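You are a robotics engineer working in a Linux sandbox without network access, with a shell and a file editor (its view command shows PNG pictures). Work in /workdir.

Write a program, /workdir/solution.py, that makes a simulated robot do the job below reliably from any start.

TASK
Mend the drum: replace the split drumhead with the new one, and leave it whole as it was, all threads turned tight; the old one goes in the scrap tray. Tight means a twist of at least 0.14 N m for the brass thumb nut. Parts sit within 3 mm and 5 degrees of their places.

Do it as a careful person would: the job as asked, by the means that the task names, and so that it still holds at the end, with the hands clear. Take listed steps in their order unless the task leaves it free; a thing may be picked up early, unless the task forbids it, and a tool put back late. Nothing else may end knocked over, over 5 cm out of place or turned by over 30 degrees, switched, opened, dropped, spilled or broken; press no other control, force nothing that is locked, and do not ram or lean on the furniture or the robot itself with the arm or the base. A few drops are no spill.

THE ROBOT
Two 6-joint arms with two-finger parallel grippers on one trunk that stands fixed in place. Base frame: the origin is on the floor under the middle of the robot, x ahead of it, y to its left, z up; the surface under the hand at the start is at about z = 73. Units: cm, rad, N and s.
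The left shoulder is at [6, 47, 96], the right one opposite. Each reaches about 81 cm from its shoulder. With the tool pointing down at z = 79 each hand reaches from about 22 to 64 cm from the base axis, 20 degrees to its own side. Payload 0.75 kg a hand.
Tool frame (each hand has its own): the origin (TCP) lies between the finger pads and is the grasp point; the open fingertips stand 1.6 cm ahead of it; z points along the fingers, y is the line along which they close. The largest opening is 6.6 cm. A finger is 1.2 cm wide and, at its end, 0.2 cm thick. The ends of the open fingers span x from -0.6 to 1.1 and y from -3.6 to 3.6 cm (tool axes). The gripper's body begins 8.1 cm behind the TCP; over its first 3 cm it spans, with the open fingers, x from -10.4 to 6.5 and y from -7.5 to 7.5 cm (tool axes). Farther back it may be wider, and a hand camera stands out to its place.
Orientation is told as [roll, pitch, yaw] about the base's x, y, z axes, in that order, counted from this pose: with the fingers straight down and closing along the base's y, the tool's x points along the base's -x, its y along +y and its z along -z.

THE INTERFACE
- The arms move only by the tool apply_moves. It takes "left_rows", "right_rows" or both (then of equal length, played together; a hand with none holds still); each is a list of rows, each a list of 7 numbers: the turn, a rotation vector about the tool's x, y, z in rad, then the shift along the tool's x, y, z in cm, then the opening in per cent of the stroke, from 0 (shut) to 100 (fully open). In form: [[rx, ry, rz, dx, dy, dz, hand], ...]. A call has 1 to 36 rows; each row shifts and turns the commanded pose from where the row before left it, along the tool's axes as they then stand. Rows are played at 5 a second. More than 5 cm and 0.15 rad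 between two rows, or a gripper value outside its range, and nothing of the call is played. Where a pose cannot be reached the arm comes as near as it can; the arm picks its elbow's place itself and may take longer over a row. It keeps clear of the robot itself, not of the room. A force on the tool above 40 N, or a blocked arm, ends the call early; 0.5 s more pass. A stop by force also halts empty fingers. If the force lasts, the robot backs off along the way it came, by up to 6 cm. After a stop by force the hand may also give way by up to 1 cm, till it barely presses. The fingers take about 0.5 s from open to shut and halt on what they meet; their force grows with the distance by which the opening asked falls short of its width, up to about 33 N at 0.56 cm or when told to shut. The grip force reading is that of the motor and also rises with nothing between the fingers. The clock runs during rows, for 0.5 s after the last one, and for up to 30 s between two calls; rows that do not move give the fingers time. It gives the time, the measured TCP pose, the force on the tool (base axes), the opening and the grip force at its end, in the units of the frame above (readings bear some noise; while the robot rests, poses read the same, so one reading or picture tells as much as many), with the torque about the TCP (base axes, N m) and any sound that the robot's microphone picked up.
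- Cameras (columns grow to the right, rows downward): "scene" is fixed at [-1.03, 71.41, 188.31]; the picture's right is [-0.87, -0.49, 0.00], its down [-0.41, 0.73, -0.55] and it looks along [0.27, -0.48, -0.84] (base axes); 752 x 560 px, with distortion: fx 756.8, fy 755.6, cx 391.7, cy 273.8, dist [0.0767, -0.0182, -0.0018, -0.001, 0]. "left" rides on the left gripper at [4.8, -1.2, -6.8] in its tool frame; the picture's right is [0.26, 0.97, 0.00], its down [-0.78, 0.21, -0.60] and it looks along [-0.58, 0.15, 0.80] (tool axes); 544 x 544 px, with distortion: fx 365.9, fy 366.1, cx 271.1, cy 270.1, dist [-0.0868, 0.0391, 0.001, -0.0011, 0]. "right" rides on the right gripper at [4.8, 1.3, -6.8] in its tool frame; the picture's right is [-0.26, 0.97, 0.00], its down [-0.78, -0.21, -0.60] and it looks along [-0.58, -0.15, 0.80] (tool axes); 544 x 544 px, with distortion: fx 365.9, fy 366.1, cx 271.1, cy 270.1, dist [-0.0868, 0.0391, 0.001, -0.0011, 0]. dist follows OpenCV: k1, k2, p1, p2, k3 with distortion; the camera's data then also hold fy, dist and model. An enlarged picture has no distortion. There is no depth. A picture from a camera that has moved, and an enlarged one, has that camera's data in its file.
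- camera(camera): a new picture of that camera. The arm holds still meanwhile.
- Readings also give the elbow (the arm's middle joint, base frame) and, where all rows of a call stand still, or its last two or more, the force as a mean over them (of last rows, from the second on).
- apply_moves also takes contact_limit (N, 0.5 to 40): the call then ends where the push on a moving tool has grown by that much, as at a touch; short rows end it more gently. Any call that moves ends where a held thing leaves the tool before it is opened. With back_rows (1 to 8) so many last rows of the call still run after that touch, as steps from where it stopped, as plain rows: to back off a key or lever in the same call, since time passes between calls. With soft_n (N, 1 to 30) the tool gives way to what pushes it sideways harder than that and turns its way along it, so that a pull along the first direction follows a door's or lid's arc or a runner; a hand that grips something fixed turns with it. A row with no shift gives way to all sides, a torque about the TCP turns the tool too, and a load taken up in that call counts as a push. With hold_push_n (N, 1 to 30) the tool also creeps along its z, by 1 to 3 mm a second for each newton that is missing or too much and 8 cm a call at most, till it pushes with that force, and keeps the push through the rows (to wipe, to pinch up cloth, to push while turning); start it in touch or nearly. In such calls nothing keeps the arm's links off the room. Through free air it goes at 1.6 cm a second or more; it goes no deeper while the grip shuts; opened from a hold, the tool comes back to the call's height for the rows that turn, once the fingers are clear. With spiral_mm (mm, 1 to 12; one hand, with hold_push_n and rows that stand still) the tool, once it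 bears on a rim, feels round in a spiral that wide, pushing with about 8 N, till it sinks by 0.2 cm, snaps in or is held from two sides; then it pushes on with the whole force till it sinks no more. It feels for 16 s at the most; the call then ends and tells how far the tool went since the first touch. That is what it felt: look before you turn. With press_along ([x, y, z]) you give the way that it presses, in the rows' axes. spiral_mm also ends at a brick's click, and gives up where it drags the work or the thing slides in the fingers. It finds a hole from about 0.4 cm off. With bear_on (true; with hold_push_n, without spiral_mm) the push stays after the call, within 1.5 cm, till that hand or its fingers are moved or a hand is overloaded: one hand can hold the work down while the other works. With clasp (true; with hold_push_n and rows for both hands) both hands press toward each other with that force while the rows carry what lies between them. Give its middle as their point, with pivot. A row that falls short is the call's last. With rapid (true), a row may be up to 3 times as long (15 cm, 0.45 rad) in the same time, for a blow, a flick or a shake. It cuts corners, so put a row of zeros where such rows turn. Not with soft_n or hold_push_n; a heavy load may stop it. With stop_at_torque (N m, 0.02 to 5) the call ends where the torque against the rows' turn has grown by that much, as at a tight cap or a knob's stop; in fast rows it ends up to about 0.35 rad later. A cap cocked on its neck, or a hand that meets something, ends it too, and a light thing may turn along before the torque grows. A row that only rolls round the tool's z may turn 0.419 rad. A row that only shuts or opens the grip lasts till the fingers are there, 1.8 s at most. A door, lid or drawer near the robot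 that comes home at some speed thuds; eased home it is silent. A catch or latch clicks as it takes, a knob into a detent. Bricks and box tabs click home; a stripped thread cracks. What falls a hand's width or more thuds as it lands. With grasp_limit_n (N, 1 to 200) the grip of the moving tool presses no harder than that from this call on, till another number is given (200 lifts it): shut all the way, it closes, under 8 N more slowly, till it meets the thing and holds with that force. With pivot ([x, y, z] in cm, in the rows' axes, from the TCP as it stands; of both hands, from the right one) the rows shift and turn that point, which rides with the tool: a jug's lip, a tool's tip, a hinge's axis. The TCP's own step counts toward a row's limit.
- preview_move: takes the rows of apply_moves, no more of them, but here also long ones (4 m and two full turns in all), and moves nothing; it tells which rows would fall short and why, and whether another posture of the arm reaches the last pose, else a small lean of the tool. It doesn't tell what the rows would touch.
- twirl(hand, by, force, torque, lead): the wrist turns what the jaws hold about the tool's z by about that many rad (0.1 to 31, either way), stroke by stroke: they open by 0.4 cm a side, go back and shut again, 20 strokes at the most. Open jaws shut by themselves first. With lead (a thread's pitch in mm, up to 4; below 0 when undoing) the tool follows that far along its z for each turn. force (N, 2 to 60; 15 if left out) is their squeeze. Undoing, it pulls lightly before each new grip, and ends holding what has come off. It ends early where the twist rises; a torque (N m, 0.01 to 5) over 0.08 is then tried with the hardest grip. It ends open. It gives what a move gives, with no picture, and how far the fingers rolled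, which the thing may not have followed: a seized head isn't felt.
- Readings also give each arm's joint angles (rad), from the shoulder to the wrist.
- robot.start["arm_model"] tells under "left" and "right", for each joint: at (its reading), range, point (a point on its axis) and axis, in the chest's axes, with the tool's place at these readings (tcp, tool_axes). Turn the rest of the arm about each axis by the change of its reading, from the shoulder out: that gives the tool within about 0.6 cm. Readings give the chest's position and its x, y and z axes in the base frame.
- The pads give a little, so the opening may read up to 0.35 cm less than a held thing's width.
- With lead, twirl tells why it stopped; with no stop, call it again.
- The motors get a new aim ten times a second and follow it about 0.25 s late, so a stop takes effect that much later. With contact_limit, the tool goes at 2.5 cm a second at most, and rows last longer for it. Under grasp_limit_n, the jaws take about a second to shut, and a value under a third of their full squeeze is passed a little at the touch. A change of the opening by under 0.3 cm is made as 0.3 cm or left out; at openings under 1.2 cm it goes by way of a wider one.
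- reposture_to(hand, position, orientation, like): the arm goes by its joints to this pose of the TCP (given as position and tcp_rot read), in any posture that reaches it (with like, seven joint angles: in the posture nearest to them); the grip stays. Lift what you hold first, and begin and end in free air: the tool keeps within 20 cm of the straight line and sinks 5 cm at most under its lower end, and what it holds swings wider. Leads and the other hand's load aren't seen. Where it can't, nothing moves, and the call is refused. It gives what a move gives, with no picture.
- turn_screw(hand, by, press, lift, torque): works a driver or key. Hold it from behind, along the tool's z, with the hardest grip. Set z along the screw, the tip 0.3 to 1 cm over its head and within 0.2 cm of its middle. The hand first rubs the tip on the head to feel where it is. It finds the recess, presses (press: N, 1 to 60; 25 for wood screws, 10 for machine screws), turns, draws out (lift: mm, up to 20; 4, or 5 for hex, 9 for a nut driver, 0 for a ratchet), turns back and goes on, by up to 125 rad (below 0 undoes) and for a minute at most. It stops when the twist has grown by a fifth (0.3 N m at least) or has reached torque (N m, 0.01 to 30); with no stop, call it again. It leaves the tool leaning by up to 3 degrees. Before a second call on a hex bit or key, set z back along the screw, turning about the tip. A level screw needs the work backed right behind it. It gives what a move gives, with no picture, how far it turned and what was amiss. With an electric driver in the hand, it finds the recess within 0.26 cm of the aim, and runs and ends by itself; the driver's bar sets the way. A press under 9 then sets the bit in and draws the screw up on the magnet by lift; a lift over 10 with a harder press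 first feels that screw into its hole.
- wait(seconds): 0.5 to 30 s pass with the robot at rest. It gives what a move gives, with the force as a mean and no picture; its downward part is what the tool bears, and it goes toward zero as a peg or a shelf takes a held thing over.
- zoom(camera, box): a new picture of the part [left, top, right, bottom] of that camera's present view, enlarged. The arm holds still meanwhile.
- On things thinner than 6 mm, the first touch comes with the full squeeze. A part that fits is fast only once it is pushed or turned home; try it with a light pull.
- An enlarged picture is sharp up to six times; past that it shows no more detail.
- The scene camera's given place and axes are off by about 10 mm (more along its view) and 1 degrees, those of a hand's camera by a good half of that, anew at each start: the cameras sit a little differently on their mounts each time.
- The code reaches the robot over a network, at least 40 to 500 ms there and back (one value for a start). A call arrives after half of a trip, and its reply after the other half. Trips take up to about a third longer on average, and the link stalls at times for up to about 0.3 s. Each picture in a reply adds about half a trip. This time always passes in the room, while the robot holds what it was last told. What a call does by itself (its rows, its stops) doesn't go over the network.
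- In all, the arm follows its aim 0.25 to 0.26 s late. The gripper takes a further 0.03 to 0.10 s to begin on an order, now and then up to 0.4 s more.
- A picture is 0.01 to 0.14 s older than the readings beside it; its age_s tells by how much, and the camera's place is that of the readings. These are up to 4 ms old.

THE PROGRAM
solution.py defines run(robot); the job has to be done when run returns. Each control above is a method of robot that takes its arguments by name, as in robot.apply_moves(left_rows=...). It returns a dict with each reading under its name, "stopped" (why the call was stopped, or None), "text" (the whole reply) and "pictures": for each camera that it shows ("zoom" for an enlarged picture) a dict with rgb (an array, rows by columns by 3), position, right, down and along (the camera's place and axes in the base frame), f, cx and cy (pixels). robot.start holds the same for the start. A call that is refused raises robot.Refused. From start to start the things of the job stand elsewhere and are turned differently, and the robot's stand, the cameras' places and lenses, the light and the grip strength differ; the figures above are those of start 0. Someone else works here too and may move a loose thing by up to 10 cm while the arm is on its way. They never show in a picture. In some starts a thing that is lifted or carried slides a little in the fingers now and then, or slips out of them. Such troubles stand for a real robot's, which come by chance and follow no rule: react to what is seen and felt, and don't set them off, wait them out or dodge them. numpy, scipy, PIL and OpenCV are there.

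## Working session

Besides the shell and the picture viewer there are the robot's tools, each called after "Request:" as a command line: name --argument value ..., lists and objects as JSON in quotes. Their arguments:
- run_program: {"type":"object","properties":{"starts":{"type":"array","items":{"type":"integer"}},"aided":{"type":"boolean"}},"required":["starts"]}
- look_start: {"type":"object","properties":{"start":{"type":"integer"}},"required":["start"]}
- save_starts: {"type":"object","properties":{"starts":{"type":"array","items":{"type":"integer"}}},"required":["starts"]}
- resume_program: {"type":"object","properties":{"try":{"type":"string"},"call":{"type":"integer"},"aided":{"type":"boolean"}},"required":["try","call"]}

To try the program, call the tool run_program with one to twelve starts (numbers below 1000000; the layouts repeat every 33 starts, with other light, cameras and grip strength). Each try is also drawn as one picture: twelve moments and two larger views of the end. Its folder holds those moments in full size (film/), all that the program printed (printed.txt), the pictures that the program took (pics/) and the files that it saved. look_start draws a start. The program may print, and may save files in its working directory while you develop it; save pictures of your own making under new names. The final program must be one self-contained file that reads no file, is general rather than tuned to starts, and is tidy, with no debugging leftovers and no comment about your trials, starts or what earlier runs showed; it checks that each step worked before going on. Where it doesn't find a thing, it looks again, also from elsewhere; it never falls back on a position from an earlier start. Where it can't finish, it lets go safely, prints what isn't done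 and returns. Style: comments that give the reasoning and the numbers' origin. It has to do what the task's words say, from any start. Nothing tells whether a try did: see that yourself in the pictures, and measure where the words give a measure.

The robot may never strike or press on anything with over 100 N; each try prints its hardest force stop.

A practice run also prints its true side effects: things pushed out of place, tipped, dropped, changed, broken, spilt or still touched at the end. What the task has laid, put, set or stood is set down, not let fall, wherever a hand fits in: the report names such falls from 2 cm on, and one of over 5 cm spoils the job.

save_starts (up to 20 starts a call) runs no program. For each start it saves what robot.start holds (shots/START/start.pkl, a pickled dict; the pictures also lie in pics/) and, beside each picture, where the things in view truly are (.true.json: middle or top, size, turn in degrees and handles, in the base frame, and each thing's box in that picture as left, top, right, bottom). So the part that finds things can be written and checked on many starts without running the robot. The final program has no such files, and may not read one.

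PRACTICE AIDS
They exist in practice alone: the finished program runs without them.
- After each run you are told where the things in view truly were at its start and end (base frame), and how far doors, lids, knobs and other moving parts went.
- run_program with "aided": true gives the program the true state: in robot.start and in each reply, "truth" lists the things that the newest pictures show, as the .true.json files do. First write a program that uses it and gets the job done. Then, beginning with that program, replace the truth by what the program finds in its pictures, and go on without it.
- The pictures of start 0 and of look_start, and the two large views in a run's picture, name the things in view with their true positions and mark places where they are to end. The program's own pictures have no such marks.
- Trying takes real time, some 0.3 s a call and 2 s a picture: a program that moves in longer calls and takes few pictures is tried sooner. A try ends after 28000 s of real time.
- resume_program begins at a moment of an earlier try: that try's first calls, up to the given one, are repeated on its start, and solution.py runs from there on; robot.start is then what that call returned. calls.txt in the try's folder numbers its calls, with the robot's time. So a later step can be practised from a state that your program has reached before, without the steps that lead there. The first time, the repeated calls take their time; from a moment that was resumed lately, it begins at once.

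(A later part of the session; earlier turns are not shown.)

Request:
run_program --starts '[45,46,47,48,49,50,51,52,53,54,55,56]' --aided true

```text
start 45: the program ran to its end; ended at 388 s after 210 calls; force stops 0; side effects: none; picture: runs/058_start45/film.png
truly, at the start (base frame, cm): blue drum shell middle [42.6, -2.4, 76.2], turned -99.0 degrees; drum hoop middle [42.6, -2.4, 79.0], turned -99.0 degrees; new drumhead middle [40.1, -32.0, 77.5], turned -53.0 degrees; brass thumb nut middle [46.3, -12.1, 79.5], turned -99.0 degrees; brass thumb nut middle [52.8, -4.0, 79.5], turned -99.0 degrees; brass thumb nut middle [49.1, 5.7, 79.5], turned -99.0 degrees; brass thumb nut middle [38.9, 7.4, 79.5], turned -99.0 degrees; brass thumb nut middle [32.3, -0.7, 79.5], turned -99.0 degrees; brass thumb nut middle [36.0, -10.4, 79.5], turned -99.0 degrees; split drumhead middle [42.6, -2.4, 78.0], turned -99.0 degrees; drum scrap top [46.7, 29.1, 73.4], turned -109.0 degrees; scrap tray middle [46.7, 29.1, 74.4], turned -109.0 degrees
truly, at the end (base frame, cm): 
Stopped: the left hand cannot reach [43.  50.4 75.9]. Not done: take the nuts off; make room for the hands; lift the hoop off; lay the split head in the scrap tray; seat the new head; put the hoop back; put the nuts back; tighten the nuts; put the drum back in its place; clear the hands.
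The hands could not be taken clear: the left hand cannot reach [35.  57.6 79.3].

start 46: the program ran to its end; ended at 916 s after 510 calls; force stops 0; side effects: none; picture: runs/058_start46/film.png
truly, at the start (base frame, cm): blue drum shell middle [46.5, -12.4, 76.2], turned -87.0 degrees; drum hoop middle [46.5, -12.4, 79.0], turned -87.0 degrees; new drumhead middle [36.4, -37.1, 77.5], turned -117.0 degrees; brass thumb nut middle [52.2, -21.1, 79.5], turned -87.0 degrees; brass thumb nut middle [56.9, -11.8, 79.5], turned -87.0 degrees; brass thumb nut middle [51.2, -3.1, 79.5], turned -87.0 degrees; brass thumb nut middle [40.8, -3.7, 79.5], turned -87.0 degrees; brass thumb nut middle [36.1, -13.0, 79.5], turned -87.0 degrees; brass thumb nut middle [41.8, -21.7, 79.5], turned -87.0 degrees; split drumhead middle [46.5, -12.4, 78.0], turned -87.0 degrees; scrap tray middle [47.2, 28.1, 74.4], turned -87.0 degrees
truly, at the end (base frame, cm): blue drum shell middle [36.7, -18.4, 76.2], turned -70.0 degrees; drum hoop middle [52.8, -57.1, 73.9], turned -123.0 degrees; new drumhead middle [36.5, -37.6, 77.5], turned -119.0 degrees; brass thumb nut middle [32.7, -54.6, 74.2], turned -178.0 degrees; brass thumb nut middle [37.7, -52.7, 74.2], turned -172.0 degrees; brass thumb nut middle [39.7, -63.6, 74.2], turned 169.0 degrees; brass thumb nut middle [34.5, -65.7, 74.2], turned 164.0 degrees; brass thumb nut middle [37.8, -58.8, 74.2], turned 175.0 degrees; brass thumb nut middle [32.6, -60.5, 74.2], turned 168.0 degrees; split drumhead middle [48.9, 29.0, 74.1], turned 33.0 degrees; drum scrap top [47.2, 28.1, 73.4], turned -87.0 degrees; scrap tray middle [47.2, 28.1, 74.4], turned -87.0 degrees
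Stopped: there is no room for a hand to take the new head to the drum. Not done: seat the new head; put the hoop back; put the nuts back; tighten the nuts; put the drum back in its place; clear the hands.

start 47: the program ran to its end; ended at 2545 s after 1329 calls; force stops 0; side effects: none; picture: runs/058_start47/film.png
truly, at the start (base frame, cm): blue drum shell middle [41.2, 4.6, 76.2], turned -67.0 degrees; drum hoop middle [41.2, 4.6, 79.0], turned -67.0 degrees; new drumhead middle [43.5, -24.0, 77.5], turned -91.0 degrees; brass thumb nut middle [49.6, -1.7, 79.5], turned -67.0 degrees; brass thumb nut middle [50.8, 8.7, 79.5], turned -67.0 degrees; brass thumb nut middle [42.5, 14.9, 79.5], turned -67.0 degrees; brass thumb nut middle [32.9, 10.8, 79.5], turned -67.0 degrees; brass thumb nut middle [31.7, 0.5, 79.5], turned -67.0 degrees; brass thumb nut middle [40.0, -5.7, 79.5], turned -67.0 degrees; split drumhead middle [41.2, 4.6, 78.0], turned -67.0 degrees; drum scrap top [44.4, 39.6, 73.4], turned -101.0 degrees; scrap tray middle [44.4, 39.6, 74.4], turned -101.0 degrees
truly, at the end (base frame, cm): blue drum shell middle [40.5, 4.3, 76.2], turned -71.0 degrees; drum hoop middle [40.5, 4.4, 78.9], turned -71.0 degrees; new drumhead middle [40.5, 4.4, 78.0], turned -178.0 degrees; brass thumb nut middle [48.4, -2.5, 79.5], turned -81.0 degrees; brass thumb nut middle [50.3, 7.7, 79.5], turned -23.0 degrees; brass thumb nut middle [42.4, 14.5, 79.5], turned 168.0 degrees; brass thumb nut middle [32.6, 11.1, 79.5], turned -165.0 degrees; brass thumb nut middle [30.7, 0.9, 79.5], turned 115.0 degrees; brass thumb nut middle [38.6, -5.9, 79.5], turned 140.0 degrees; split drumhead middle [44.4, 39.4, 74.1], turned 153.0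 degrees; drum scrap top [44.4, 39.6, 73.4], turned -101.0 degrees; scrap tray middle [44.4, 39.6, 74.4], turned -101.0 degrees; round wooden rest middle [43.5, -24.0, 75.5], turned -91.0 degrees
The drum is mended.

start 48: the program ran to its end; ended at 2094 s after 1225 calls; force stops 0; side effects: none; picture: runs/058_start48/film.png
truly, at the start (base frame, cm): blue drum shell middle [43.8, -17.1, 76.2], turned -120.0 degrees; drum hoop middle [43.8, -17.1, 79.0], turned -120.0 degrees; new drumhead middle [42.5, -49.0, 77.5], turned -80.0 degrees; brass thumb nut middle [43.8, -27.5, 79.5], turned -120.0 degrees; brass thumb nut middle [52.8, -22.3, 79.5], turned -120.0 degrees; brass thumb nut middle [52.8, -11.9, 79.5], turned -120.0 degrees; brass thumb nut middle [43.7, -6.7, 79.5], turned -120.0 degrees; brass thumb nut middle [34.8, -11.9, 79.5], turned -120.0 degrees; brass thumb nut middle [34.8, -22.3, 79.5], turned -120.0 degrees; split drumhead middle [43.8, -17.1, 78.0], turned -120.0 degrees; drum scrap top [37.9, 14.1, 73.4], turned -97.0 degrees; scrap tray middle [37.9, 14.1, 74.4], turned -97.0 degrees; drum leaflet middle [72.6, -15.1, 86.3], turned -89.0 degrees
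truly, at the end (base frame, cm): blue drum shell middle [43.2, -17.2, 76.2], turned -119.0 degrees; drum hoop middle [43.2, -17.1, 78.9], turned -119.0 degrees; new drumhead middle [43.3, -17.1, 78.0], turned 82.0 degrees; brass thumb nut middle [43.4, -27.6, 79.5], turned -112.0 degrees; brass thumb nut middle [52.3, -22.2, 79.5], turned -26.0 degrees; brass thumb nut middle [52.1, -11.8, 79.5], turned -160.0 degrees; brass thumb nut middle [43.0, -6.8, 79.5], turned 115.0 degrees; brass thumb nut middle [34.1, -12.1, 79.5], turned 87.0 degrees; brass thumb nut middle [34.3, -22.5, 79.5], turned -172.0 degrees; split drumhead middle [37.5, 14.9, 74.1], turned -60.0 degrees; drum scrap top [37.9, 14.1, 73.4], turned -97.0 degrees; round wooden rest middle [42.5, -49.0, 75.5], turned -80.0 degrees
The drum is mended.

start 49: the program ran to its end; ended at 1266 s after 747 calls; force stops 0; side effects: none; picture: runs/058_start49/film.png
truly, at the start (base frame, cm): blue drum shell middle [43.6, 3.1, 76.2], turned -68.0 degrees; drum hoop middle [43.6, 3.1, 79.0], turned -68.0 degrees; new drumhead middle [35.5, -23.5, 77.5], turned -78.0 degrees; brass thumb nut middle [51.8, -3.3, 79.5], turned -68.0 degrees; brass thumb nut middle [53.3, 6.9, 79.5], turned -68.0 degrees; brass thumb nut middle [45.1, 13.4, 79.5], turned -68.0 degrees; brass thumb nut middle [35.5, 9.6, 79.5], turned -68.0 degrees; brass thumb nut middle [34.0, -0.7, 79.5], turned -68.0 degrees; brass thumb nut middle [42.1, -7.2, 79.5], turned -68.0 degrees; split drumhead middle [43.6, 3.1, 78.0], turned -68.0 degrees; drum scrap top [42.1, 31.3, 73.4], turned -97.0 degrees; scrap tray middle [42.1, 31.3, 74.4], turned -97.0 degrees
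truly, at the end (base frame, cm): blue drum shell middle [43.6, 5.1, 76.2], turned 24.0 degrees; drum hoop middle [57.8, 55.5, 74.9], turned 82.0 degrees; new drumhead middle [57.8, 55.5, 73.7], turned -7.0 degrees; brass thumb nut middle [42.9, 61.1, 74.2], turned 39.0 degrees; brass thumb nut middle [39.2, 57.3, 74.2], turned -26.0 degrees; brass thumb nut middle [33.1, -50.6, 74.2], turned -169.0 degrees; split drumhead middle [42.0, 32.0, 74.1], turned 44.0 degrees; drum scrap top [42.1, 31.3, 73.4], turned -97.0 degrees; round wooden rest middle [35.5, -23.5, 75.5], turned -78.0 degrees; scrap tray middle [42.1, 31.3, 74.4], turned -97.0 degrees
Stopped: the drum is not to be seen. Not done: put the hoop back; put the nuts back; tighten the nuts; put the drum back in its place; clear the hands.

start 50: the program ran to its end; ended at 2732 s after 1545 calls; force stops 0; side effects: none; picture: runs/058_start50/film.png
truly, at the start (base frame, cm): blue drum shell middle [41.4, -4.1, 76.2], turned -67.0 degrees; drum hoop middle [41.4, -4.1, 79.0], turned -67.0 degrees; new drumhead middle [43.2, -28.9, 77.5], turned -94.0 degrees; brass thumb nut middle [49.7, -10.3, 79.5], turned -67.0 degrees; brass thumb nut middle [51.0, 0.0, 79.5], turned -67.0 degrees; brass thumb nut middle [42.7, 6.2, 79.5], turned -67.0 degrees; brass thumb nut middle [33.1, 2.2, 79.5], turned -67.0 degrees; brass thumb nut middle [31.8, -8.1, 79.5], turned -67.0 degrees; brass thumb nut middle [40.1, -14.4, 79.5], turned -67.0 degrees; split drumhead middle [41.4, -4.1, 78.0], turned -67.0 degrees; drum scrap top [33.5, 33.3, 73.4], turned -96.0 degrees; scrap tray middle [33.5, 33.3, 74.4], turned -96.0 degrees; drum leaflet middle [69.6, 4.8, 86.3], turned -87.0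 degrees
truly, at the end (base frame, cm): blue drum shell middle [41.4, -4.0, 76.2], turned -66.0 degrees; drum hoop middle [41.4, -4.0, 78.9], turned -67.0 degrees; new drumhead middle [41.4, -3.9, 78.0], turned 38.0 degrees; brass thumb nut middle [49.8, -10.1, 79.5], turned -88.0 degrees; brass thumb nut middle [50.9, 0.2, 79.5], turned -47.0 degrees; brass thumb nut middle [42.5, 6.4, 79.5], turned -31.0 degrees; brass thumb nut middle [33.0, 2.2, 79.5], turned -138.0 degrees; brass thumb nut middle [31.8, -8.2, 79.5], turned -177.0 degrees; brass thumb nut middle [40.2, -14.3, 79.5], turned -148.0 degrees; split drumhead middle [33.4, 31.2, 74.1], turned -88.0 degrees; drum scrap top [33.5, 33.3, 73.4], turned -96.0 degrees; scrap tray middle [33.5, 33.3, 74.4], turned -96.0 degrees; round wooden rest middle [43.2, -28.9, 75.5], turned -94.0 degrees
The drum is mended.

start 51: the program ran to its end; ended at 3053 s after 1515 calls; force stops 0; side effects: none; picture: runs/058_start51/film.png
truly, at the start (base frame, cm): blue drum shell middle [38.5, -9.0, 76.2], turned -109.0 degrees; drum hoop middle [38.5, -9.0, 79.0], turned -109.0 degrees; new drumhead middle [50.3, -35.6, 77.5], turned -94.0 degrees; brass thumb nut middle [40.5, -19.3, 79.5], turned -109.0 degrees; brass thumb nut middle [48.3, -12.4, 79.5], turned -109.0 degrees; brass thumb nut middle [46.3, -2.2, 79.5], turned -109.0 degrees; brass thumb nut middle [36.5, 1.2, 79.5], turned -109.0 degrees; brass thumb nut middle [28.7, -5.6, 79.5], turned -109.0 degrees; brass thumb nut middle [30.6, -15.9, 79.5], turned -109.0 degrees; split drumhead middle [38.5, -9.0, 78.0], turned -109.0 degrees; drum scrap top [36.3, 19.6, 73.4], turned -86.0 degrees; scrap tray middle [36.3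, 19.6, 74.4], turned -86.0 degrees; round wooden rest middle [50.3, -35.6, 75.5], turned -94.0 degrees; drum leaflet middle [68.8, 8.5, 86.3], turned -79.0 degrees
truly, at the end (base frame, cm): blue drum shell middle [38.5, -9.2, 76.2], turned -108.0 degrees; drum hoop middle [38.6, -9.3, 78.9], turned -108.0 degrees; new drumhead middle [38.6, -9.2, 78.0], turned -47.0 degrees; brass thumb nut middle [40.6, -19.4, 79.5], turned -94.0 degrees; brass thumb nut middle [48.4, -12.5, 79.5], turned 58.0 degrees; brass thumb nut middle [46.3, -2.3, 79.5], turned -117.0 degrees; brass thumb nut middle [36.5, 1.0, 79.5], turned -173.0 degrees; brass thumb nut middle [28.7, -5.9, 79.5], turned 98.0 degrees; brass thumb nut middle [30.8, -16.1, 79.5], turned -171.0 degrees; split drumhead middle [36.2, 19.1, 74.1], turned -78.0 degrees; round wooden rest middle [50.3, -35.5, 75.5], turned -94.0 degrees; scrap tray middle [36.3, 19.6, 74.4], turned -86.0 degrees
The drum is mended.

start 52: the program ran to its end; ended at 2272 s after 1334 calls; force stops 0; side effects: none; picture: runs/058_start52/film.png
truly, at the start (base frame, cm): blue drum shell middle [43.0, -1.8, 76.2], turned -95.0 degrees; drum hoop middle [43.0, -1.8, 79.0], turned -95.0 degrees; new drumhead middle [39.8, -29.3, 77.5], turned -69.0 degrees; brass thumb nut middle [47.4, -11.2, 79.5], turned -95.0 degrees; brass thumb nut middle [53.3, -2.6, 79.5], turned -95.0 degrees; brass thumb nut middle [48.8, 6.7, 79.5], turned -95.0 degrees; brass thumb nut middle [38.5, 7.6, 79.5], turned -94.0 degrees; brass thumb nut middle [32.6, -1.0, 79.5], turned -94.0 degrees; brass thumb nut middle [37.1, -10.4, 79.5], turned -94.0 degrees; split drumhead middle [43.0, -1.8, 78.0], turned -95.0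 degrees; drum scrap top [46.3, 30.4, 73.4], turned -114.0 degrees; scrap tray middle [46.3, 30.4, 74.4], turned -114.0 degrees
truly, at the end (base frame, cm): blue drum shell middle [42.5, -1.4, 76.2], turned -90.0 degrees; drum hoop middle [42.5, -1.4, 78.9], turned -90.0 degrees; new drumhead middle [42.5, -1.4, 78.0], turned -116.0 degrees; brass thumb nut middle [47.6, -10.4, 79.5], turned -63.0 degrees; brass thumb nut middle [52.9, -1.4, 79.5], turned -26.0 degrees; brass thumb nut middle [47.7, 7.6, 79.5], turned -86.0 degrees; brass thumb nut middle [37.3, 7.6, 79.5], turned 153.0 degrees; brass thumb nut middle [32.1, -1.3, 79.5], turned -44.0 degrees; brass thumb nut middle [37.2, -10.4, 79.5], turned 166.0 degrees; split drumhead middle [46.4, 29.6, 74.1], turned 84.0 degrees; drum scrap top [46.3, 30.4, 73.4], turned -114.0 degrees; round wooden rest middle [39.8, -29.3, 75.5], turned -69.0 degrees; scrap tray middle [46.3, 30.4, 74.4], turned -114.0 degrees
The drum is mended.

start 53: the program ran to its end; ended at 2511 s after 1454 calls; force stops 0; side effects: none; picture: runs/058_start53/film.png
truly, at the start (base frame, cm): blue drum shell middle [41.6, 0.8, 76.2], turned -78.0 degrees; drum hoop middle [41.6, 0.8, 79.0], turned -78.0 degrees; new drumhead middle [42.5, -27.2, 77.5], turned -76.0 degrees; brass thumb nut middle [48.5, -6.9, 79.5], turned -78.0 degrees; brass thumb nut middle [51.7, 3.0, 79.5], turned -78.0 degrees; brass thumb nut middle [44.8, 10.7, 79.5], turned -78.0 degrees; brass thumb nut middle [34.6, 8.6, 79.5], turned -78.0 degrees; brass thumb nut middle [31.4, -1.3, 79.5], turned -78.0 degrees; brass thumb nut middle [38.3, -9.0, 79.5], turned -78.0 degrees; split drumhead middle [41.6, 0.8, 78.0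], turned -78.0 degrees; drum scrap top [41.7, 34.9, 73.4], turned -94.0 degrees; scrap tray middle [41.7, 34.9, 74.4], turned -94.0 degrees; drum leaflet middle [68.0, -13.0, 86.3], turned -87.0 degrees
truly, at the end (base frame, cm): blue drum shell middle [41.0, 0.5, 76.2], turned 99.0 degrees; drum hoop middle [40.9, 0.4, 78.9], turned 99.0 degrees; new drumhead middle [40.9, 0.5, 78.0], turned -177.0 degrees; brass thumb nut middle [34.4, 8.6, 79.5], turned 125.0 degrees; brass thumb nut middle [30.7, -1.1, 79.6], turned 33.0 degrees; brass thumb nut middle [37.2, -9.2, 79.5], turned 137.0 degrees; brass thumb nut middle [47.5, -7.6, 79.5], turned 53.0 degrees; brass thumb nut middle [51.3, 2.1, 79.5], turned -77.0 degrees; brass thumb nut middle [44.7, 10.2, 79.5], turned 93.0 degrees; split drumhead middle [42.3, 33.3, 74.1], turned -113.0 degrees; drum scrap top [41.7, 34.9, 73.4], turned -94.0 degrees; scrap tray middle [41.7, 34.9, 74.4], turned -94.0 degrees; round wooden rest middle [42.5, -27.2, 75.5], turned -76.0 degrees
The drum is mended.

start 54: the program ran to its end; ended at 2254 s after 1406 calls; force stops 0; side effects: none; picture: runs/058_start54/film.png
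truly, at the start (base frame, cm): blue drum shell middle [39.3, -3.3, 76.2], turned -76.0 degrees; drum hoop middle [39.3, -3.3, 79.0], turned -76.0 degrees; new drumhead middle [37.2, -35.5, 77.5], turned -126.0 degrees; brass thumb nut middle [46.4, -10.9, 79.5], turned -76.0 degrees; brass thumb nut middle [49.4, -0.9, 79.5], turned -76.0 degrees; brass thumb nut middle [42.2, 6.7, 79.5], turned -76.0 degrees; brass thumb nut middle [32.1, 4.2, 79.5], turned -76.0 degrees; brass thumb nut middle [29.2, -5.8, 79.5], turned -76.0 degrees; brass thumb nut middle [36.3, -13.3, 79.5], turned -76.0 degrees; split drumhead middle [39.3, -3.3, 78.0], turned -76.0 degrees; drum scrap top [35.8, 27.8, 73.4], turned -101.0 degrees; scrap tray middle [35.8, 27.8, 74.4], turned -101.0 degrees; drum leaflet middle [71.8, -7.8, 86.3], turned -94.0 degrees
truly, at the end (base frame, cm): blue drum shell middle [39.0, -3.3, 76.2], turned -77.0 degrees; drum hoop middle [38.9, -3.3, 78.9], turned -77.0 degrees; new drumhead middle [39.0, -3.3, 78.0], turned -157.0 degrees; brass thumb nut middle [46.1, -10.9, 79.5], turned -44.0 degrees; brass thumb nut middle [49.1, -0.9, 79.5], turned 10.0 degrees; brass thumb nut middle [42.0, 6.7, 79.5], turned -89.0 degrees; brass thumb nut middle [31.8, 4.3, 79.5], turned 62.0 degrees; brass thumb nut middle [28.8, -5.7, 79.5], turned 91.0 degrees; brass thumb nut middle [36.0, -13.3, 79.5], turned 172.0 degrees; split drumhead middle [35.8, 26.1, 74.1], turned -9.0 degrees; drum scrap top [35.8, 27.8, 73.4], turned -101.0 degrees; round wooden rest middle [37.2, -35.5, 75.5], turned -126.0 degrees; scrap tray middle [35.8, 27.8, 74.4], turned -101.0 degrees
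The drum is mended.

start 55: the program ran to its end; ended at 2830 s after 1566 calls; force stops 1, the hardest at 63 N; side effects: none; picture: runs/058_start55/film.png
truly, at the start (base frame, cm): blue drum shell middle [42.5, -2.3, 76.2], turned -76.0 degrees; drum hoop middle [42.5, -2.3, 79.0], turned -76.0 degrees; new drumhead middle [48.2, -31.3, 77.5], turned -122.0 degrees; brass thumb nut middle [49.8, -9.7, 79.5], turned -76.0 degrees; brass thumb nut middle [52.6, 0.3, 79.5], turned -76.0 degrees; brass thumb nut middle [45.4, 7.7, 79.5], turned -76.0 degrees; brass thumb nut middle [35.3, 5.2, 79.5], turned -76.0 degrees; brass thumb nut middle [32.4, -4.8, 79.5], turned -76.0 degrees; brass thumb nut middle [39.7, -12.3, 79.5], turned -76.0 degrees; split drumhead middle [42.5, -2.3, 78.0], turned -76.0 degrees; drum scrap top [49.2, 28.0, 73.4], turned -86.0 degrees; scrap tray middle [49.2, 28.0, 74.4], turned -86.0 degrees
truly, at the end (base frame, cm): blue drum shell middle [41.7, -2.2, 76.2], turned 100.0 degrees; drum hoop middle [41.8, -2.1, 79.0], turned 100.0 degrees; new drumhead middle [41.7, -2.1, 78.0], turned -180.0 degrees; brass thumb nut middle [35.1, 5.8, 79.6], turned 86.0 degrees; brass thumb nut middle [31.5, -3.9, 79.5], turned -136.0 degrees; brass thumb nut middle [38.1, -11.9, 79.5], turned 87.0 degrees; brass thumb nut middle [48.4, -10.2, 79.5], turned -22.0 degrees; brass thumb nut middle [52.0, -0.4, 79.5], turned 70.0 degrees; brass thumb nut middle [45.3, 7.6, 79.6], turned 11.0 degrees; split drumhead middle [49.7, 28.8, 74.1], turned -124.0 degrees; drum scrap top [49.2, 30.5, 73.4], turned -87.0 degrees; round wooden rest middle [48.2, -31.3, 75.5], turned -122.0 degrees; scrap tray middle [49.2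, 30.5, 74.4], turned -87.0 degrees
The drum is mended.

start 56: the program ran to its end; ended at 2348 s after 1557 calls; force stops 0; side effects: none; picture: runs/058_start56/film.png
truly, at the start (base frame, cm): blue drum shell middle [39.5, -1.3, 76.2], turned -123.0 degrees; drum hoop middle [39.5, -1.3, 79.0], turned -123.0 degrees; new drumhead middle [51.5, -34.1, 77.5], turned -75.0 degrees; brass thumb nut middle [38.9, -11.7, 79.5], turned -123.0 degrees; brass thumb nut middle [48.2, -7.0, 79.5], turned -123.0 degrees; brass thumb nut middle [48.8, 3.4, 79.5], turned -123.0 degrees; brass thumb nut middle [40.1, 9.1, 79.5], turned -123.0 degrees; brass thumb nut middle [30.8, 4.4, 79.5], turned -123.0 degrees; brass thumb nut middle [30.2, -6.0, 79.5], turned -123.0 degrees; split drumhead middle [39.5, -1.3, 78.0], turned -123.0 degrees; drum scrap top [38.2, 30.1, 73.4], turned -96.0 degrees; scrap tray middle [38.2, 30.1, 74.4], turned -96.0 degrees; drum leaflet middle [77.5, -7.1, 86.3], turned -85.0 degrees
truly, at the end (base frame, cm): blue drum shell middle [40.0, -2.0, 76.2], turned -128.0 degrees; drum hoop middle [40.0, -1.9, 78.9], turned -128.0 degrees; new drumhead middle [40.0, -1.9, 78.0], turned 32.0 degrees; brass thumb nut middle [38.5, -12.3, 79.5], turned -39.0 degrees; brass thumb nut middle [48.2, -8.4, 79.5], turned -83.0 degrees; brass thumb nut middle [49.6, 1.9, 79.5], turned -137.0 degrees; brass thumb nut middle [41.4, 8.3, 79.5], turned 128.0 degrees; brass thumb nut middle [31.8, 4.4, 79.5], turned 159.0 degrees; brass thumb nut middle [30.3, -5.9, 79.5], turned -168.0 degrees; split drumhead middle [38.6, 27.9, 74.1], turned -137.0 degrees; drum scrap top [38.2, 30.1, 73.4], turned -96.0 degrees; scrap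 tray middle [38.2, 30.1, 74.4], turned -96.0 degrees; round wooden rest middle [51.5, -34.1, 75.5], turned -75.0 degrees
The drum is mended.
```

```bash
cd /workdir && echo ---45; grep -v "settled\|\] close \|^cal\|   nut " runs/058_start45/log.txt | cut -c1-190 | tail -24; echo ---46;  grep -v "settled\|\] close \|^cal\|   nut " runs/058_start46/log.txt | sed -n '/make room for/,$p' | cut -c1-190 | tail -32
```

```text
---45
go left [38.129  6.926 84.93 ] rise 0 1 1.7
   break 0.005 rum shell [42.5, -2.7, 76.2] y-98.0 t0
[28] pull [-0.058  0.143  0.574] shares 0.7 0.77 2.07 [37.3, 6.7, 80.7] y11.0 t0 rum shell [43.5, -1.8, 76.2] y-84.0 t0
[29] pull [-0.05   0.067  1.675] shares 0.81 0.51 2.07 [37.3, 6.6, 81.8] y11.0 t0 rum shell [43.5, -1.8, 76.2] y-84.0 t0
[30] held [0.92, 0.93] 108 [-0.073  0.     2.421] -> [ 0.14  -0.014  2.21 ]
go left [38.   58.   78.45] rise 3 3 1.0
[31] held [0.87, 0.88] 108 [ 0.14  -0.014  2.21 ] -> [ 0.153 -0.014  2.208]
set down [-0.177 -0.012  0.055] [1.9 0.1 4.4]
!! retrieve 2 [38.017 58.211 79.361]
go left [ 24.  42. 108.] rise 0 1 2.0
go right [36.031 -6.512 96.326] rise 0 1 2.0
[33] locate drum 0.93 402 [ 0.154 -0.087 -0.032  0.004  0.001  0.005]
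go right [ 24. -42. 108.] rise 0 1 2.0
go left [28.269 50.806 98.067] rise 0 1 2.0
[34] spot [38.017 58.211 73.   ] [array([34.958, 57.503, 73.   ])]
go left [34.774 54.794 81.483] rise 0 1 2.0
[35] go left [32.595 57.467 81.483] rise 0 1 2.0
[36] see nut [array([1.47, 0.  , 0.  ]), array([1.48, 3.14, 0.  ])] [1.84 1.57 3.67] [34.93 57.42 73.  ] [35.8, 57.5, 74.1] y-58.0 t90
go left [34.611 57.234 80.19 ] rise 0 1 2.0
stray grip left 1.5707963267948966 3.665191429188092 3.665191429188092 0.0 0 2.14 [36.1, 57.5, 76.0] y-56.0 t80
go left [42.97  50.369 80.189] rise 0 1 2.0
   call 207 apply_moves | stopped in row 1 (left hand): the held thing left the tool; the commanded pose is now the measured one | stopped in row 1 (left hand): the held thing left the tool;
stray carried 0.0
go left [35.137 57.504 80.191] rise 0 1 2.0
---46
go right [ 45.929 -57.332  80.59 ] rise 3 3 2.0
laid 0.17 [ 54.143 -55.85   68.109] drum hoop [52.8, -57.1, 73.9] y-123.0 t0 ; rum shell [36.7, -18.4, 76.2] y-70.0 t0
== checkpoint 468 t 831.8 STEP lift the hoop off
######## lay the split head in the scrap tray 831.8
go right [ 24. -42. 108.] rise 0 1 2.0
go left [39.157 29.362 93.271] rise 0 1 2.0
[100] locate tray 1.0 100 [-0.196  0.233 -0.133  0.002  0.003  0.004]
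go left [ 24.  42. 108.] rise 0 1 2.0
go right [ 30.372 -21.091  95.166] rise 0 1 2.0
[101] locate drum 0.93 254 [-0.057 -0.272 -0.177 -0.     0.003 -0.03 ]
old head left -1 -1.3957268404783263 0.4673037942674471
go right [ 24. -42. 108.] rise 0 1 2.0
go left [35.521 -5.885 84.716] rise 0 1 1.3
edge 2.03 [ 0.094 -0.04   0.052 -0.006 -0.001  0.001]  drumhead [36.5, -37.6, 77.5] y-119.0 t0 ;  drumhead [36.6, -18.5, 78.0] y-70.0 t0 ; rum shell [36.7, -18.4, 76.2] y-70.0 t0
raised 1.36 [ 0.189  0.029 -0.007  0.001  0.005 -0.003]  drumhead [36.5, -37.6, 77.5] y-119.0 t0 ;  drumhead [36.7, -19.3, 79.4] y-70.0 t12 ; rum shell [36.7, -18.4, 76.2] y-70.0 t0
[103] pushed 2.55 [-0.325  0.065 -0.205 -0.003  0.001  0.002]  drumhead [36.5, -37.6, 77.5] y-119.0 t0 ;  drumhead [37.2, -20.6, 79.3] y-72.0 t15 ; rum shell [36.7, -18.4, 76.2] y-70.0 t0
[104] lifted 1.33  drumhead [36.5, -37.6, 77.5] y-119.0 t0 ;  drumhead [37.1, -19.9, 84.6] y-72.0 t16 ; rum shell [36.7, -18.4, 76.2] y-70.0 t0 ; oden rest [36.4, -37.1, 75.5] y-117.0 t0
go left [41.89  26.82  87.394] rise 16 4 0.4
in tray 1.4  drumhead [49.5, 29.1, 77.6] y35.0 t25
go left [38.943 29.56  92.271] rise 0 1 2.0
[105] locate old head 0.88 162 [ 1.63   0.794  0.012  0.003 -0.004 -0.   ]
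old head lies 0.005051125254534461 -9.392606576626253  drumhead [48.9, 29.0, 74.1] y33.0 t0 ; crap tray [47.2, 28.1, 74.4] y-87.0 t0
== checkpoint 502 t 905.1 STEP lay the split head in the scrap tray
######## seat the new head 905.1
go left [ 24.  42. 108.] rise 0 1 2.0
go right [ 29.334 -36.97   94.666] rise 0 1 2.0
[106] locate new head 1.0 170 [ 0.256 -0.416 -0.194 -0.002  0.001 -0.   ]
go right [ 30.582 -21.434  94.966] rise 0 1 2.0
[107] locate drum 0.91 165 [-0.02   0.216 -0.186 -0.    -0.007  0.002]
go right [ 24. -42. 108.] rise 0 1 2.0
go left [ 24.  42. 108.] rise 0 1 2.0
go right [ 24. -42. 108.] rise 0 1 2.0
```

```bash
cd /workdir && echo ---49; grep -v "settled\|\] close \|^cal\|   nut \|^go " runs/058_start49/log.txt | sed -n '/put the hoop back/,$p' | cut -c1-260 | tail -40; for s in 53 55; do echo ---$s; grep "^########\|^bring\|^shift\|^along\|!!\|make room\|call .*force" runs/058_start$s/log.txt | cut -c1-170; done
```

```text
---49
lowered [-0.362 -0.471  1.056 -0.006  0.013  0.01 ] [ 6.1 -8.9  4.5] drum hoop [45.3, 4.6, 80.4] y22.0 t5 ; rum shell [43.9, 4.5, 76.2] y22.0 t0 ;  drumhead [44.0, 4.5, 78.0] y-76.0 t0
[124] locate drum 0.67 235 [-1.361 -1.667  0.325 -0.043  0.012 -0.042]
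seat 0.72 0.038 drum hoop [45.4, 4.6, 80.3] y22.0 t0 ;  drumhead [44.0, 4.5, 78.0] y-76.0 t0 ; rum shell [43.9, 4.5, 76.2] y22.0 t0
[125] locate drum 0.55 234 [-0.935 -0.806  0.22  -0.019 -0.035 -0.235]
[126] locate drum 0.88 284 [-0.265 -0.388  0.928 -0.042  0.019  0.033]
seat 1.02 0.043 drum hoop [46.1, 3.7, 80.0] y22.0 t2 ;  drumhead [44.0, 4.5, 78.0] y-76.0 t0 ; rum shell [43.9, 4.5, 76.2] y22.0 t0
[127] locate drum 0.56 232 [-0.568  0.045  0.21  -0.023  0.03  -0.03 ]
[128] locate drum 0.9 284 [ 0.006 -0.053  0.938 -0.041  0.018  0.004]
seat 1.04 0.041 drum hoop [46.2, 3.8, 80.0] y22.0 t2 ;  drumhead [44.1, 4.5, 78.0] y-75.0 t0 ; rum shell [44.0, 4.4, 76.2] y22.0 t0
== checkpoint 650 t 1089.3 hoop caught
[129] locate drum 0.53 225 [-0.419  0.196  0.306 -0.008  0.009 -0.026]
[130] locate drum 0.88 284 [ 0.131  0.218  1.126 -0.019  0.008 -0.001]
wall left 0.2 [ 0.338 -0.19  -0.088  0.003 -0.003  0.016]
lifted 0.18 drum hoop [46.5, 3.7, 84.0] y24.0 t2 ; rum shell [44.1, 4.3, 76.2] y22.0 t0
laid 0.18 [54.921 56.139 67.732] drum hoop [56.4, 54.8, 74.1] y80.0 t1 ; rum shell [44.1, 4.3, 76.2] y22.0 t0
[132] locate drum 0.87 261 [ 1.634  2.128 -0.088  0.003 -0.003  0.018]
edge 2.0 [ 0.265  0.166 -0.023 -0.004  0.01   0.   ]  drumhead [44.3, 4.3, 78.0] y-76.0 t0 ;  drumhead [42.0, 32.0, 74.1] y44.0 t0 ; rum shell [44.1, 4.3, 76.2] y22.0 t0
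turned 1.96  drumhead [44.0, 4.3, 78.0] y-66.0 t0 ; rum shell [44.1, 4.3, 76.2] y22.0 t0
[134] locate drum 0.89 247 [ 0.128  0.097 -0.097 -0.003  0.003  0.002]
[135] locate hoop 0.98 217 [-0.215  0.26  -0.177 -0.006 -0.003  0.033]
wall left 0.16 [ 0.022  0.042  0.118 -0.001  0.001  0.017]
lifted 0.18 drum hoop [56.2, 55.0, 78.9] y82.0 t1 ; rum shell [44.1, 4.3, 76.2] y22.0 t0
drum in 0.93 [ 0.097 -0.143 -0.036 -0.006 -0.001 -0.002]
[137] see hoop 0.94 0.89 [ 0.415 -0.455  2.381  0.007 -0.022  0.033] [-0.099  0.132 -0.005 -0.001 -0.     0.001] drum hoop [44.4, 4.8, 81.3] y24.0 t1 ; rum shell [44.1, 4.3, 76.2] y22.0 t0
lowered [-0.228  0.071  0.722 -0.001  0.001 -0.012] [ 6.3 -7.2 -5.2] drum hoop [44.2, 4.2, 79.6] y22.0 t0 ; rum shell [44.2, 4.2, 76.2] y22.0 t0 ;  drumhead [44.1, 4.2, 78.0] y-67.0 t0
[138] locate drum 0.91 233 [-0.001  0.136  0.351  0.03  -0.029 -0.005]
seat 0.37 0.044 drum hoop [44.2, 4.2, 79.3] y22.0 t3 ;  drumhead [44.1, 4.2, 78.0] y-67.0 t0 ; rum shell [44.2, 4.2, 76.2] y22.0 t0
[139] locate drum 0.86 242 [ 0.536  0.147  0.218  0.023 -0.007  0.01 ]
seat 0.3 0.033 drum hoop [43.7, 4.7, 79.3] y22.0 t2 ;  drumhead [43.7, 4.7, 78.0] y-67.0 t0 ; rum shell [43.8, 4.7, 76.2] y22.0 t0
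[140] locate drum 0.91 239 [ 0.019  0.097  0.216  0.023 -0.009 -0.004]
seat 0.29 0.033 drum hoop [43.7, 4.7, 79.3] y22.0 t2 ;  drumhead [43.6, 4.7, 78.0] y-67.0 t0 ; rum shell [43.7, 4.7, 76.2] y22.0 t0
== checkpoint 722 t 1217.4 hoop caught
[141] locate drum 0.86 235 [-0.037 -0.093  0.192  0.015 -0.007  0.002]
wall left 0.18 [ 0.085  0.226  0.299 -0.002  0.005  0.012]
lifted 0.18 drum hoop [43.7, 5.3, 84.0] y25.0 t3 ; rum shell [43.6, 5.1, 76.2] y24.0 t0
laid 0.18 [55.581 56.105 68.514] drum hoop [56.4, 55.1, 74.9] y83.0 t2 ; rum shell [43.6, 5.1, 76.2] y24.0 t0
[143] locate drum 0.43 235 [ 0.294  0.201 -0.38   0.013 -0.014  0.057]
[144] locate drum 0.54 291 [ 0.5   -0.019  0.116  0.01  -0.002  0.033]
[145] locate drum 0.54 276 [0.693 0.039 0.274 0.005 0.008 0.012]
[146] locate drum 0.53 293 [ 0.491  0.018  0.172 -0.007 -0.017  0.048]
---53
######## look over the table 0
######## take the nuts off 99.1
bring (np.float64(174.09353948923814), np.float64(41.0), np.float64(0.5), np.float64(-1.1622501322081864)) [41.6    0.967 73.   ] 0.48774986779181834
shift [-0.733 -0.144  0.    -0.    -0.    -1.651] rum shell [41.5, 0.9, 76.2] y-62.0 t0
shift [-0.361  0.159  0.     0.     0.    -0.019] rum shell [40.9, 0.0, 76.2] y-155.0 t0
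######## make room for the hands 869.4
make room [-4.191  1.495  0.     0.     0.     0.   ]
shift [-4.188  1.461  0.     0.     0.    -0.001] rum shell [40.2, -1.3, 76.2] y-143.0 t0
shift [-0.117  0.627  0.     0.     0.     0.056] rum shell [38.5, 2.4, 76.2] y-146.0 t0
== checkpoint 483 t 904.0 STEP make room for the hands
######## lift the hoop off 904.0
######## lay the split head in the scrap tray 927.8
######## seat the new head 989.9
######## put the hoop back 1050.0
######## put the nuts back 1148.8
bring (np.float64(185.66824033564384), np.float64(41.5), np.float64(1.0), np.float64(0.1993475243758146)) [36.862  3.456 73.   ] -0.9006524756241708
shift [4.778 2.089 0.    0.    0.    1.1  ] rum shell [36.8, 3.3, 76.2] y-142.0 t0
shift [ 0.254  0.18   0.     0.     0.    -0.011] rum shell [41.1, 0.7, 76.2] y-78.0 t0
######## tighten the nuts 2129.1
along True 0.05
along False 0.03
along True 0.03
along True 0.39
along True 0.17
along True 0.03
bring (np.float64(81.9637216124697), np.float64(40.5), np.float64(1.0), np.float64(1.0074184938648942)) [39.981  0.05  73.   ] -0.14258150613509094
shift [0.407 1.016 0.    0.    0.    1.15 ] rum shell [39.8, -0.1, 76.2] y-99.0 t0
shift [-0.481  0.206  0.    -0.    -0.    -3.06 ] rum shell [39.9, 0.6, 76.2] y-37.0 t0
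shift [ 0.386 -0.088  0.     0.     0.    -0.787] rum shell [40.3, 0.6, 76.2] y-168.0 t0
shift [ 0.425 -0.161  0.     0.     0.     0.023] rum shell [40.0, 0.7, 76.2] y146.0 t0
along True 0.5
######## put the drum back in its place 2484.7
shift [ 2.821 -5.127  0.     0.     0.    -0.326] rum shell [36.6, 3.9, 76.2] y120.0 t0
shift [0.685 0.294 0.    0.    0.    0.051] rum shell [41.0, 0.5, 76.2] y99.0 t0
######## clear the hands 2506.3
---55
######## look over the table 0
######## take the nuts off 102.8
bring (np.float64(177.5318248591732), np.float64(42.5), np.float64(-3.0), np.float64(-1.054189468279415)) [42.861 -2.65  73.   ] 0.3958105317205905
shift [-0.465 -0.178  0.     0.     0.    -1.451] rum shell [42.9, -2.0, 76.2] y-67.0 t0
shift [ 0.201 -0.119  0.     0.     0.    -0.07 ] rum shell [42.5, -2.1, 76.2] y-146.0 t0
######## make room for the hands 929.8
make room [ 0.    0.    0.    0.    0.   -0.25]
shift [-0.043 -0.012  0.     0.     0.    -0.251] rum shell [41.7, -3.7, 76.2] y-135.0 t0
shift [-0.58  -0.043  0.     0.     0.     0.027] rum shell [42.0, -4.1, 76.2] y-151.0 t0
== checkpoint 509 t 953.4 STEP make room for the hands
######## lift the hoop off 953.4
######## lay the split head in the scrap tray 977.6
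######## seat the new head 1047.5
######## put the hoop back 1117.7
######## put the nuts back 1301.7
!! give up 5 3.13
bring (np.float64(183.71714478165265), np.float64(40.5), np.float64(-3.0), np.float64(0.2530649286457699)) [39.236 -7.311 73.   ] -0.8969350713542154
shift [-2.572  3.69   0.     0.     0.     1.149] rum shell [39.3, -6.7, 76.2] y-141.0 t0
shift [0.181 0.304 0.    0.    0.    0.001] rum shell [40.4, -2.7, 76.2] y-75.0 t0
!! give up 1 3.12
bring (np.float64(72.04609019344818), np.float64(43.0), np.float64(-2.5), np.float64(0.8686695213309226)) [51.241  7.887 73.   ] 1.9686695213309293
shift [-6.387 11.648  0.     0.     0.    -1.1  ] rum shell [51.1, 8.7, 76.2] y24.0 t0
shift [ 0.463 -0.247  0.     0.     0.     0.027] rum shell [42.6, -2.0, 76.2] y-41.0 t0
!! retrieve 2 [38.922 55.032 73.   ]
   call 1188 apply_moves | stopped in row 1 (left hand): the force on the tool passed its limit at 63 N (the readings are from after the stop); the commanded pose is now 
######## tighten the nuts 2458.1
along True 0.04
along True 3.11
along True 0.42
along True -0.01
bring (np.float64(168.17625582367273), np.float64(42.5), np.float64(-3.0), np.float64(-5.237897762211144)) [37.894 -8.009 73.   ] -2.9378977622111413
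shift [-5.524 -3.963  0.    -0.    -0.    -2.3  ] rum shell [38.0, -7.3, 76.2] y-78.0 t0
shift [-0.123  0.299  0.     0.     0.     0.02 ] rum shell [42.9, -2.5, 76.2] y150.0 t0
along False 0.08
along True 1.1
bring (np.float64(86.88023030456154), np.float64(42.5), np.float64(-3.0), np.float64(0.19587382008414106)) [52.427 -3.737 73.   ] -0.15412617991584704
shift [-9.913 -0.804  0.     0.     0.     0.351] rum shell [52.4, -3.0, 76.2] y82.0 t0
shift [ 0.725 -0.59   0.     0.     0.     0.013] rum shell [41.7, -2.0, 76.2] y101.0 t0
along True 0.02
######## put the drum back in its place 2822.0
shift [ 0.712 -0.32   0.     0.     0.     0.073] rum shell [41.7, -2.2, 76.2] y100.0 t0
######## clear the hands 2823.6
```

```bash
cd /workdir && sed -n 76,108p parts/17_find.py; echo ---53; grep -v "settled\|^cal\|^go " runs/058_start53/log.txt | grep -A9 "^bring.*81.96" | cut -c1-200; echo ---55; grep -v "settled\|^cal\|^go \|jerk" runs/058_start55/log.txt | grep -B14 -A3 "give up\|along True 3.11" | sed 's/in tool \[[^]]*\]//' | cut -c1-210
```

```text
    return best


def find(shot, shape, near, within, others=(), **looseness):
    """The best fit of the shape within so far of the pose `near`, and clear of the other things."""
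    best, allowed = Fit(near), np.linalg.norm(GRID - near[:2, 3], axis=-1) < within
    for thing in others:
        allowed &= thing.gap(GRID) > 0
    for T in candidates(shot, shape, near, allowed):
        yaws = bearing(near[:3, 0]) + np.arange(-3, 3) * math.pi / 18 if shape.repeats == 6 else [0.0]
        for yaw in yaws:
            fit = match([shot], shape, T @ flat(0, 0, 0, yaw), **looseness)
            if fit.count > 60 and fit.share > best.share:
                best = fit
    best.T = turned_like(best.T, near, shape.repeats)
    if shape.repeats == 6 and best.count:  # where nuts are missing, one of the six turns fits better
        fits = [fit_edges([shot], shape, best.T @ flat(0, 0, 0, k * math.pi / 3), [0.1] * 3 + [0.005] * 3, (4,))
                for k in range(6)]
        best = max(fits, key=lambda fit: fit.share + 0.04 * (fit is fits[0]))
    return best


def bare_table(shots):
    """The grid cells that any shot shows in the table's colour."""
    bare = np.zeros(GRID.shape[:2], bool)
    for shot in shots:
        colour, seen = top_view(shot, cv2.blur(shot.rgb.astype(np.float32), (3, 3)), TABLE)
        r, g, b = np.moveaxis(colour, -1, 0)
        tint = np.dstack([r - b, 2 * g - r - b]) / (r + g + b + 1)[..., None]
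        warm = seen & (tint[..., 0] > 0.06) & (r > 40)
        if warm.sum() > 500:
            bare |= warm & (np.abs(tint - np.median(tint[warm], 0)).max(-1) < 0.035)
    return cv2.morphologyEx(bare.astype(np.uint8), cv2.MORPH_OPEN, np.ones((3, 3))) > 0
---53
bring (np.float64(81.9637216124697), np.float64(40.5), np.float64(1.0), np.float64(1.0074184938648942)) [39.981  0.05  73.   ] -0.14258150613509094
[296] locate drum 0.86 470 [-0.029 -0.002 -0.07   0.004 -0.007 -0.   ]
shift [0.407 1.016 0.    0.    0.    1.15 ] rum shell [39.8, -0.1, 76.2] y-99.0 t0
[297] close 0.85 195 [ 0.     0.073 -0.01   0.001 -0.002  0.011]
wall left 0.17 [ 0.202 -0.159  0.083  0.003  0.001 -0.017]
[298] locate drum 0.87 467 [-0.337  0.156 -0.077 -0.018  0.006  3.098]
shift [-0.481  0.206  0.    -0.    -0.    -3.06 ] rum shell [39.9, 0.6, 76.2] y-37.0 t0
[299] close 0.8 290 [-0.038 -0.1   -0.112 -0.001  0.003  0.003]
wall left 0.17 [-0.107  0.132 -0.038 -0.006  0.006  0.011]
[300] locate drum 0.91 430 [-0.289 -0.195 -0.047 -0.012  0.008  0.033]
---55
[178] ear 0.69 64 [-0.022  0.288  0.012 -0.    -0.    -0.003]
[179] stud 0.86 28 [0.143 0.142 0.   ]
   call 852 apply_moves | stopped in row 2 (right hand): it sank and bears again, or is held from two sides; the commanded pose is now the measured one | the right tool went since the first touch: [-0.15, -0.93
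sunk right [0. 0.] [ 0.114 -0.085] h [ 1.049 -0.057] [0.194 0.018 2.424]
[180] held [0.91, 0.92] 108 [0.194 0.018 2.424] -> [0.205 0.019 2.414]
[181] ear 0.97 65 [ 0.018 -0.216  0.012  0.     0.    -0.   ]
[182] stud 0.93 28 [ 0.035 -0.082 -0.   ]
   call 865 apply_moves | None | the right tool went since the first touch: [0.36, -0.13, -0.55]
sunk right [0. 0.] [-0.16   0.185] h [1.056 0.518] [0.205 0.019 2.414]
[183] close 0.95 284 [-0.86  -0.468  0.074  0.002  0.004  0.113]
on? [-0.216  0.039  0.497] [37.3, -13.8, 80.0] y-86.0 t1  [41.3, -4.1, 76.3] y-142.0 t1
[184] close 0.75 88 [ 0.972  0.788 -0.01  -0.     0.    -0.104]
on? [-0.248 -0.168  0.463] [37.0, -13.8, 80.0] y18.0 t0  [41.9, -4.6, 76.2] y-148.0 t0
[185] close 0.24 374 [-2.323 -2.243 -0.028 -0.001  0.001  0.217]
!! give up 5 3.13
[186] locate drum 0.91 322 [-0.9   -3.939 -0.046 -0.001 -0.006  0.198]
== checkpoint 877 t 1679.2 nut 5 on
[187] locate drum 0.84 339 [ 0.022  0.067 -0.114  0.004 -0.01  -0.002]
--
[228] held [0.96, 0.96] 109 [ 0.167 -0.     2.475] -> [0.186 0.04  2.485]
[229] held [0.92, 0.91] 109 [0.186 0.04  2.485] -> [0.195 0.032 2.455]
[230] ear 0.97 72 [ 0.072  0.18  -0.057  0.    -0.     0.003]
[231] stud 0.93 28 [ 0.06  -0.147  0.   ]
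   call 1060 apply_moves | None | the left tool went since the first touch: [0.08, 0.16, -0.06]
sunk left [0. 0.] [ 0.144 -0.077] h [1.138 0.615] [0.195 0.032 2.455]
[232] close 0.79 96 [ 0.345 -0.349 -0.022 -0.001 -0.     0.048]
on? [0.064 0.126 0.587] [43.1, 7.6, 80.1] y-30.0 t0  [40.9, -2.6, 76.2] y-72.0 t0
[233] close 0.92 78 [-0.125  0.006 -0.054  0.002 -0.002  0.003]
on? [0.162 0.034 0.455] [43.0, 7.4, 80.0] y75.0 t0  [40.8, -2.8, 76.2] y-72.0 t0
[234] close 0.89 316 [ 0.735 -0.074  0.095  0.002 -0.001  0.184]
   nut 1 0.86 81 lift 0.576  [41.7, 7.7, 80.0] y149.0 t0  [41.5, -2.7, 76.2] y-61.0 t0
[235] close 0.59 111 [ 0.155 -0.008 -0.004 -0.001  0.001  0.052]
   nut 1 0.98 55 lift 0.577  [41.4, 7.8, 80.1] y-92.0 t0  [51.7, 6.5, 76.2] y23.0 t0
!! give up 1 3.12
[236] locate drum 0.84 511 [14.404  4.222  0.    -0.006 -0.003  1.459]
== checkpoint 1085 t 2050.5 nut 1 on
[237] locate drum 0.87 418 [ 0.019  0.014 -0.014 -0.003  0.003 -0.   ]
--
[294] close 0.92 337 [ 0.023  0.038  0.138  0.005 -0.001  0.002]
[295] close 0.68 192 [ 0.523 -0.224  0.066  0.    -0.     0.065]
   nut 1 0.95 105 lift 0.071  [39.5, 7.2, 79.7] y-59.0 t0  [41.0, -3.1, 76.2] y-52.0 t0
seat False 0.071 5.77 2.09 rel 25.0 shell -52.0
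[296] close 0.65 174 [0.394 0.114 0.011 0.    0.    0.016]
   nut 1 0.94 84 lift -0.021  [39.6, 7.5, 79.6] y-17.0 t0  [41.0, -2.8, 76.2] y-52.0 t0
seat False -0.021 5.76 2.07 rel 62.0 shell -50.0
[297] close 0.68 190 [-0.365  0.487  0.099  0.    -0.001 -0.015]
   nut 1 0.97 105 lift -0.105  [39.1, 7.7, 79.5] y12.0 t0  [40.9, -2.6, 76.2] y-50.0 t0
   call 1374 apply_moves | stopped in row 4 (left hand): the torque grew by the amount asked; the commanded pose is now the measured one | stopped in row 4 (left hand): the torque grew by the amount asked; the 
seat True -0.105 0.91 2.08 rel 8.0 shell -48.0
[298] close 0.64 190 [-0.866  0.595  0.048 -0.001 -0.002 -0.048]
   nut 1 0.94 100 lift -0.115  [38.6, 7.6, 79.5] y-40.0 t0  [40.7, -2.6, 76.2] y-48.0 t0
[299] locate drum 0.86 447 [ 0.276 -0.211 -0.022  0.003 -0.01  -3.113]
along True 3.11
#### tighten 5 right 2591.8
[300] close 0.87 395 [-0.024 -0.212  0.189  0.003 -0.001 -0.002]
[301] close 0.79 159 [ 0.233  0.333 -0.006  0.     0.001 -0.04 ]
```

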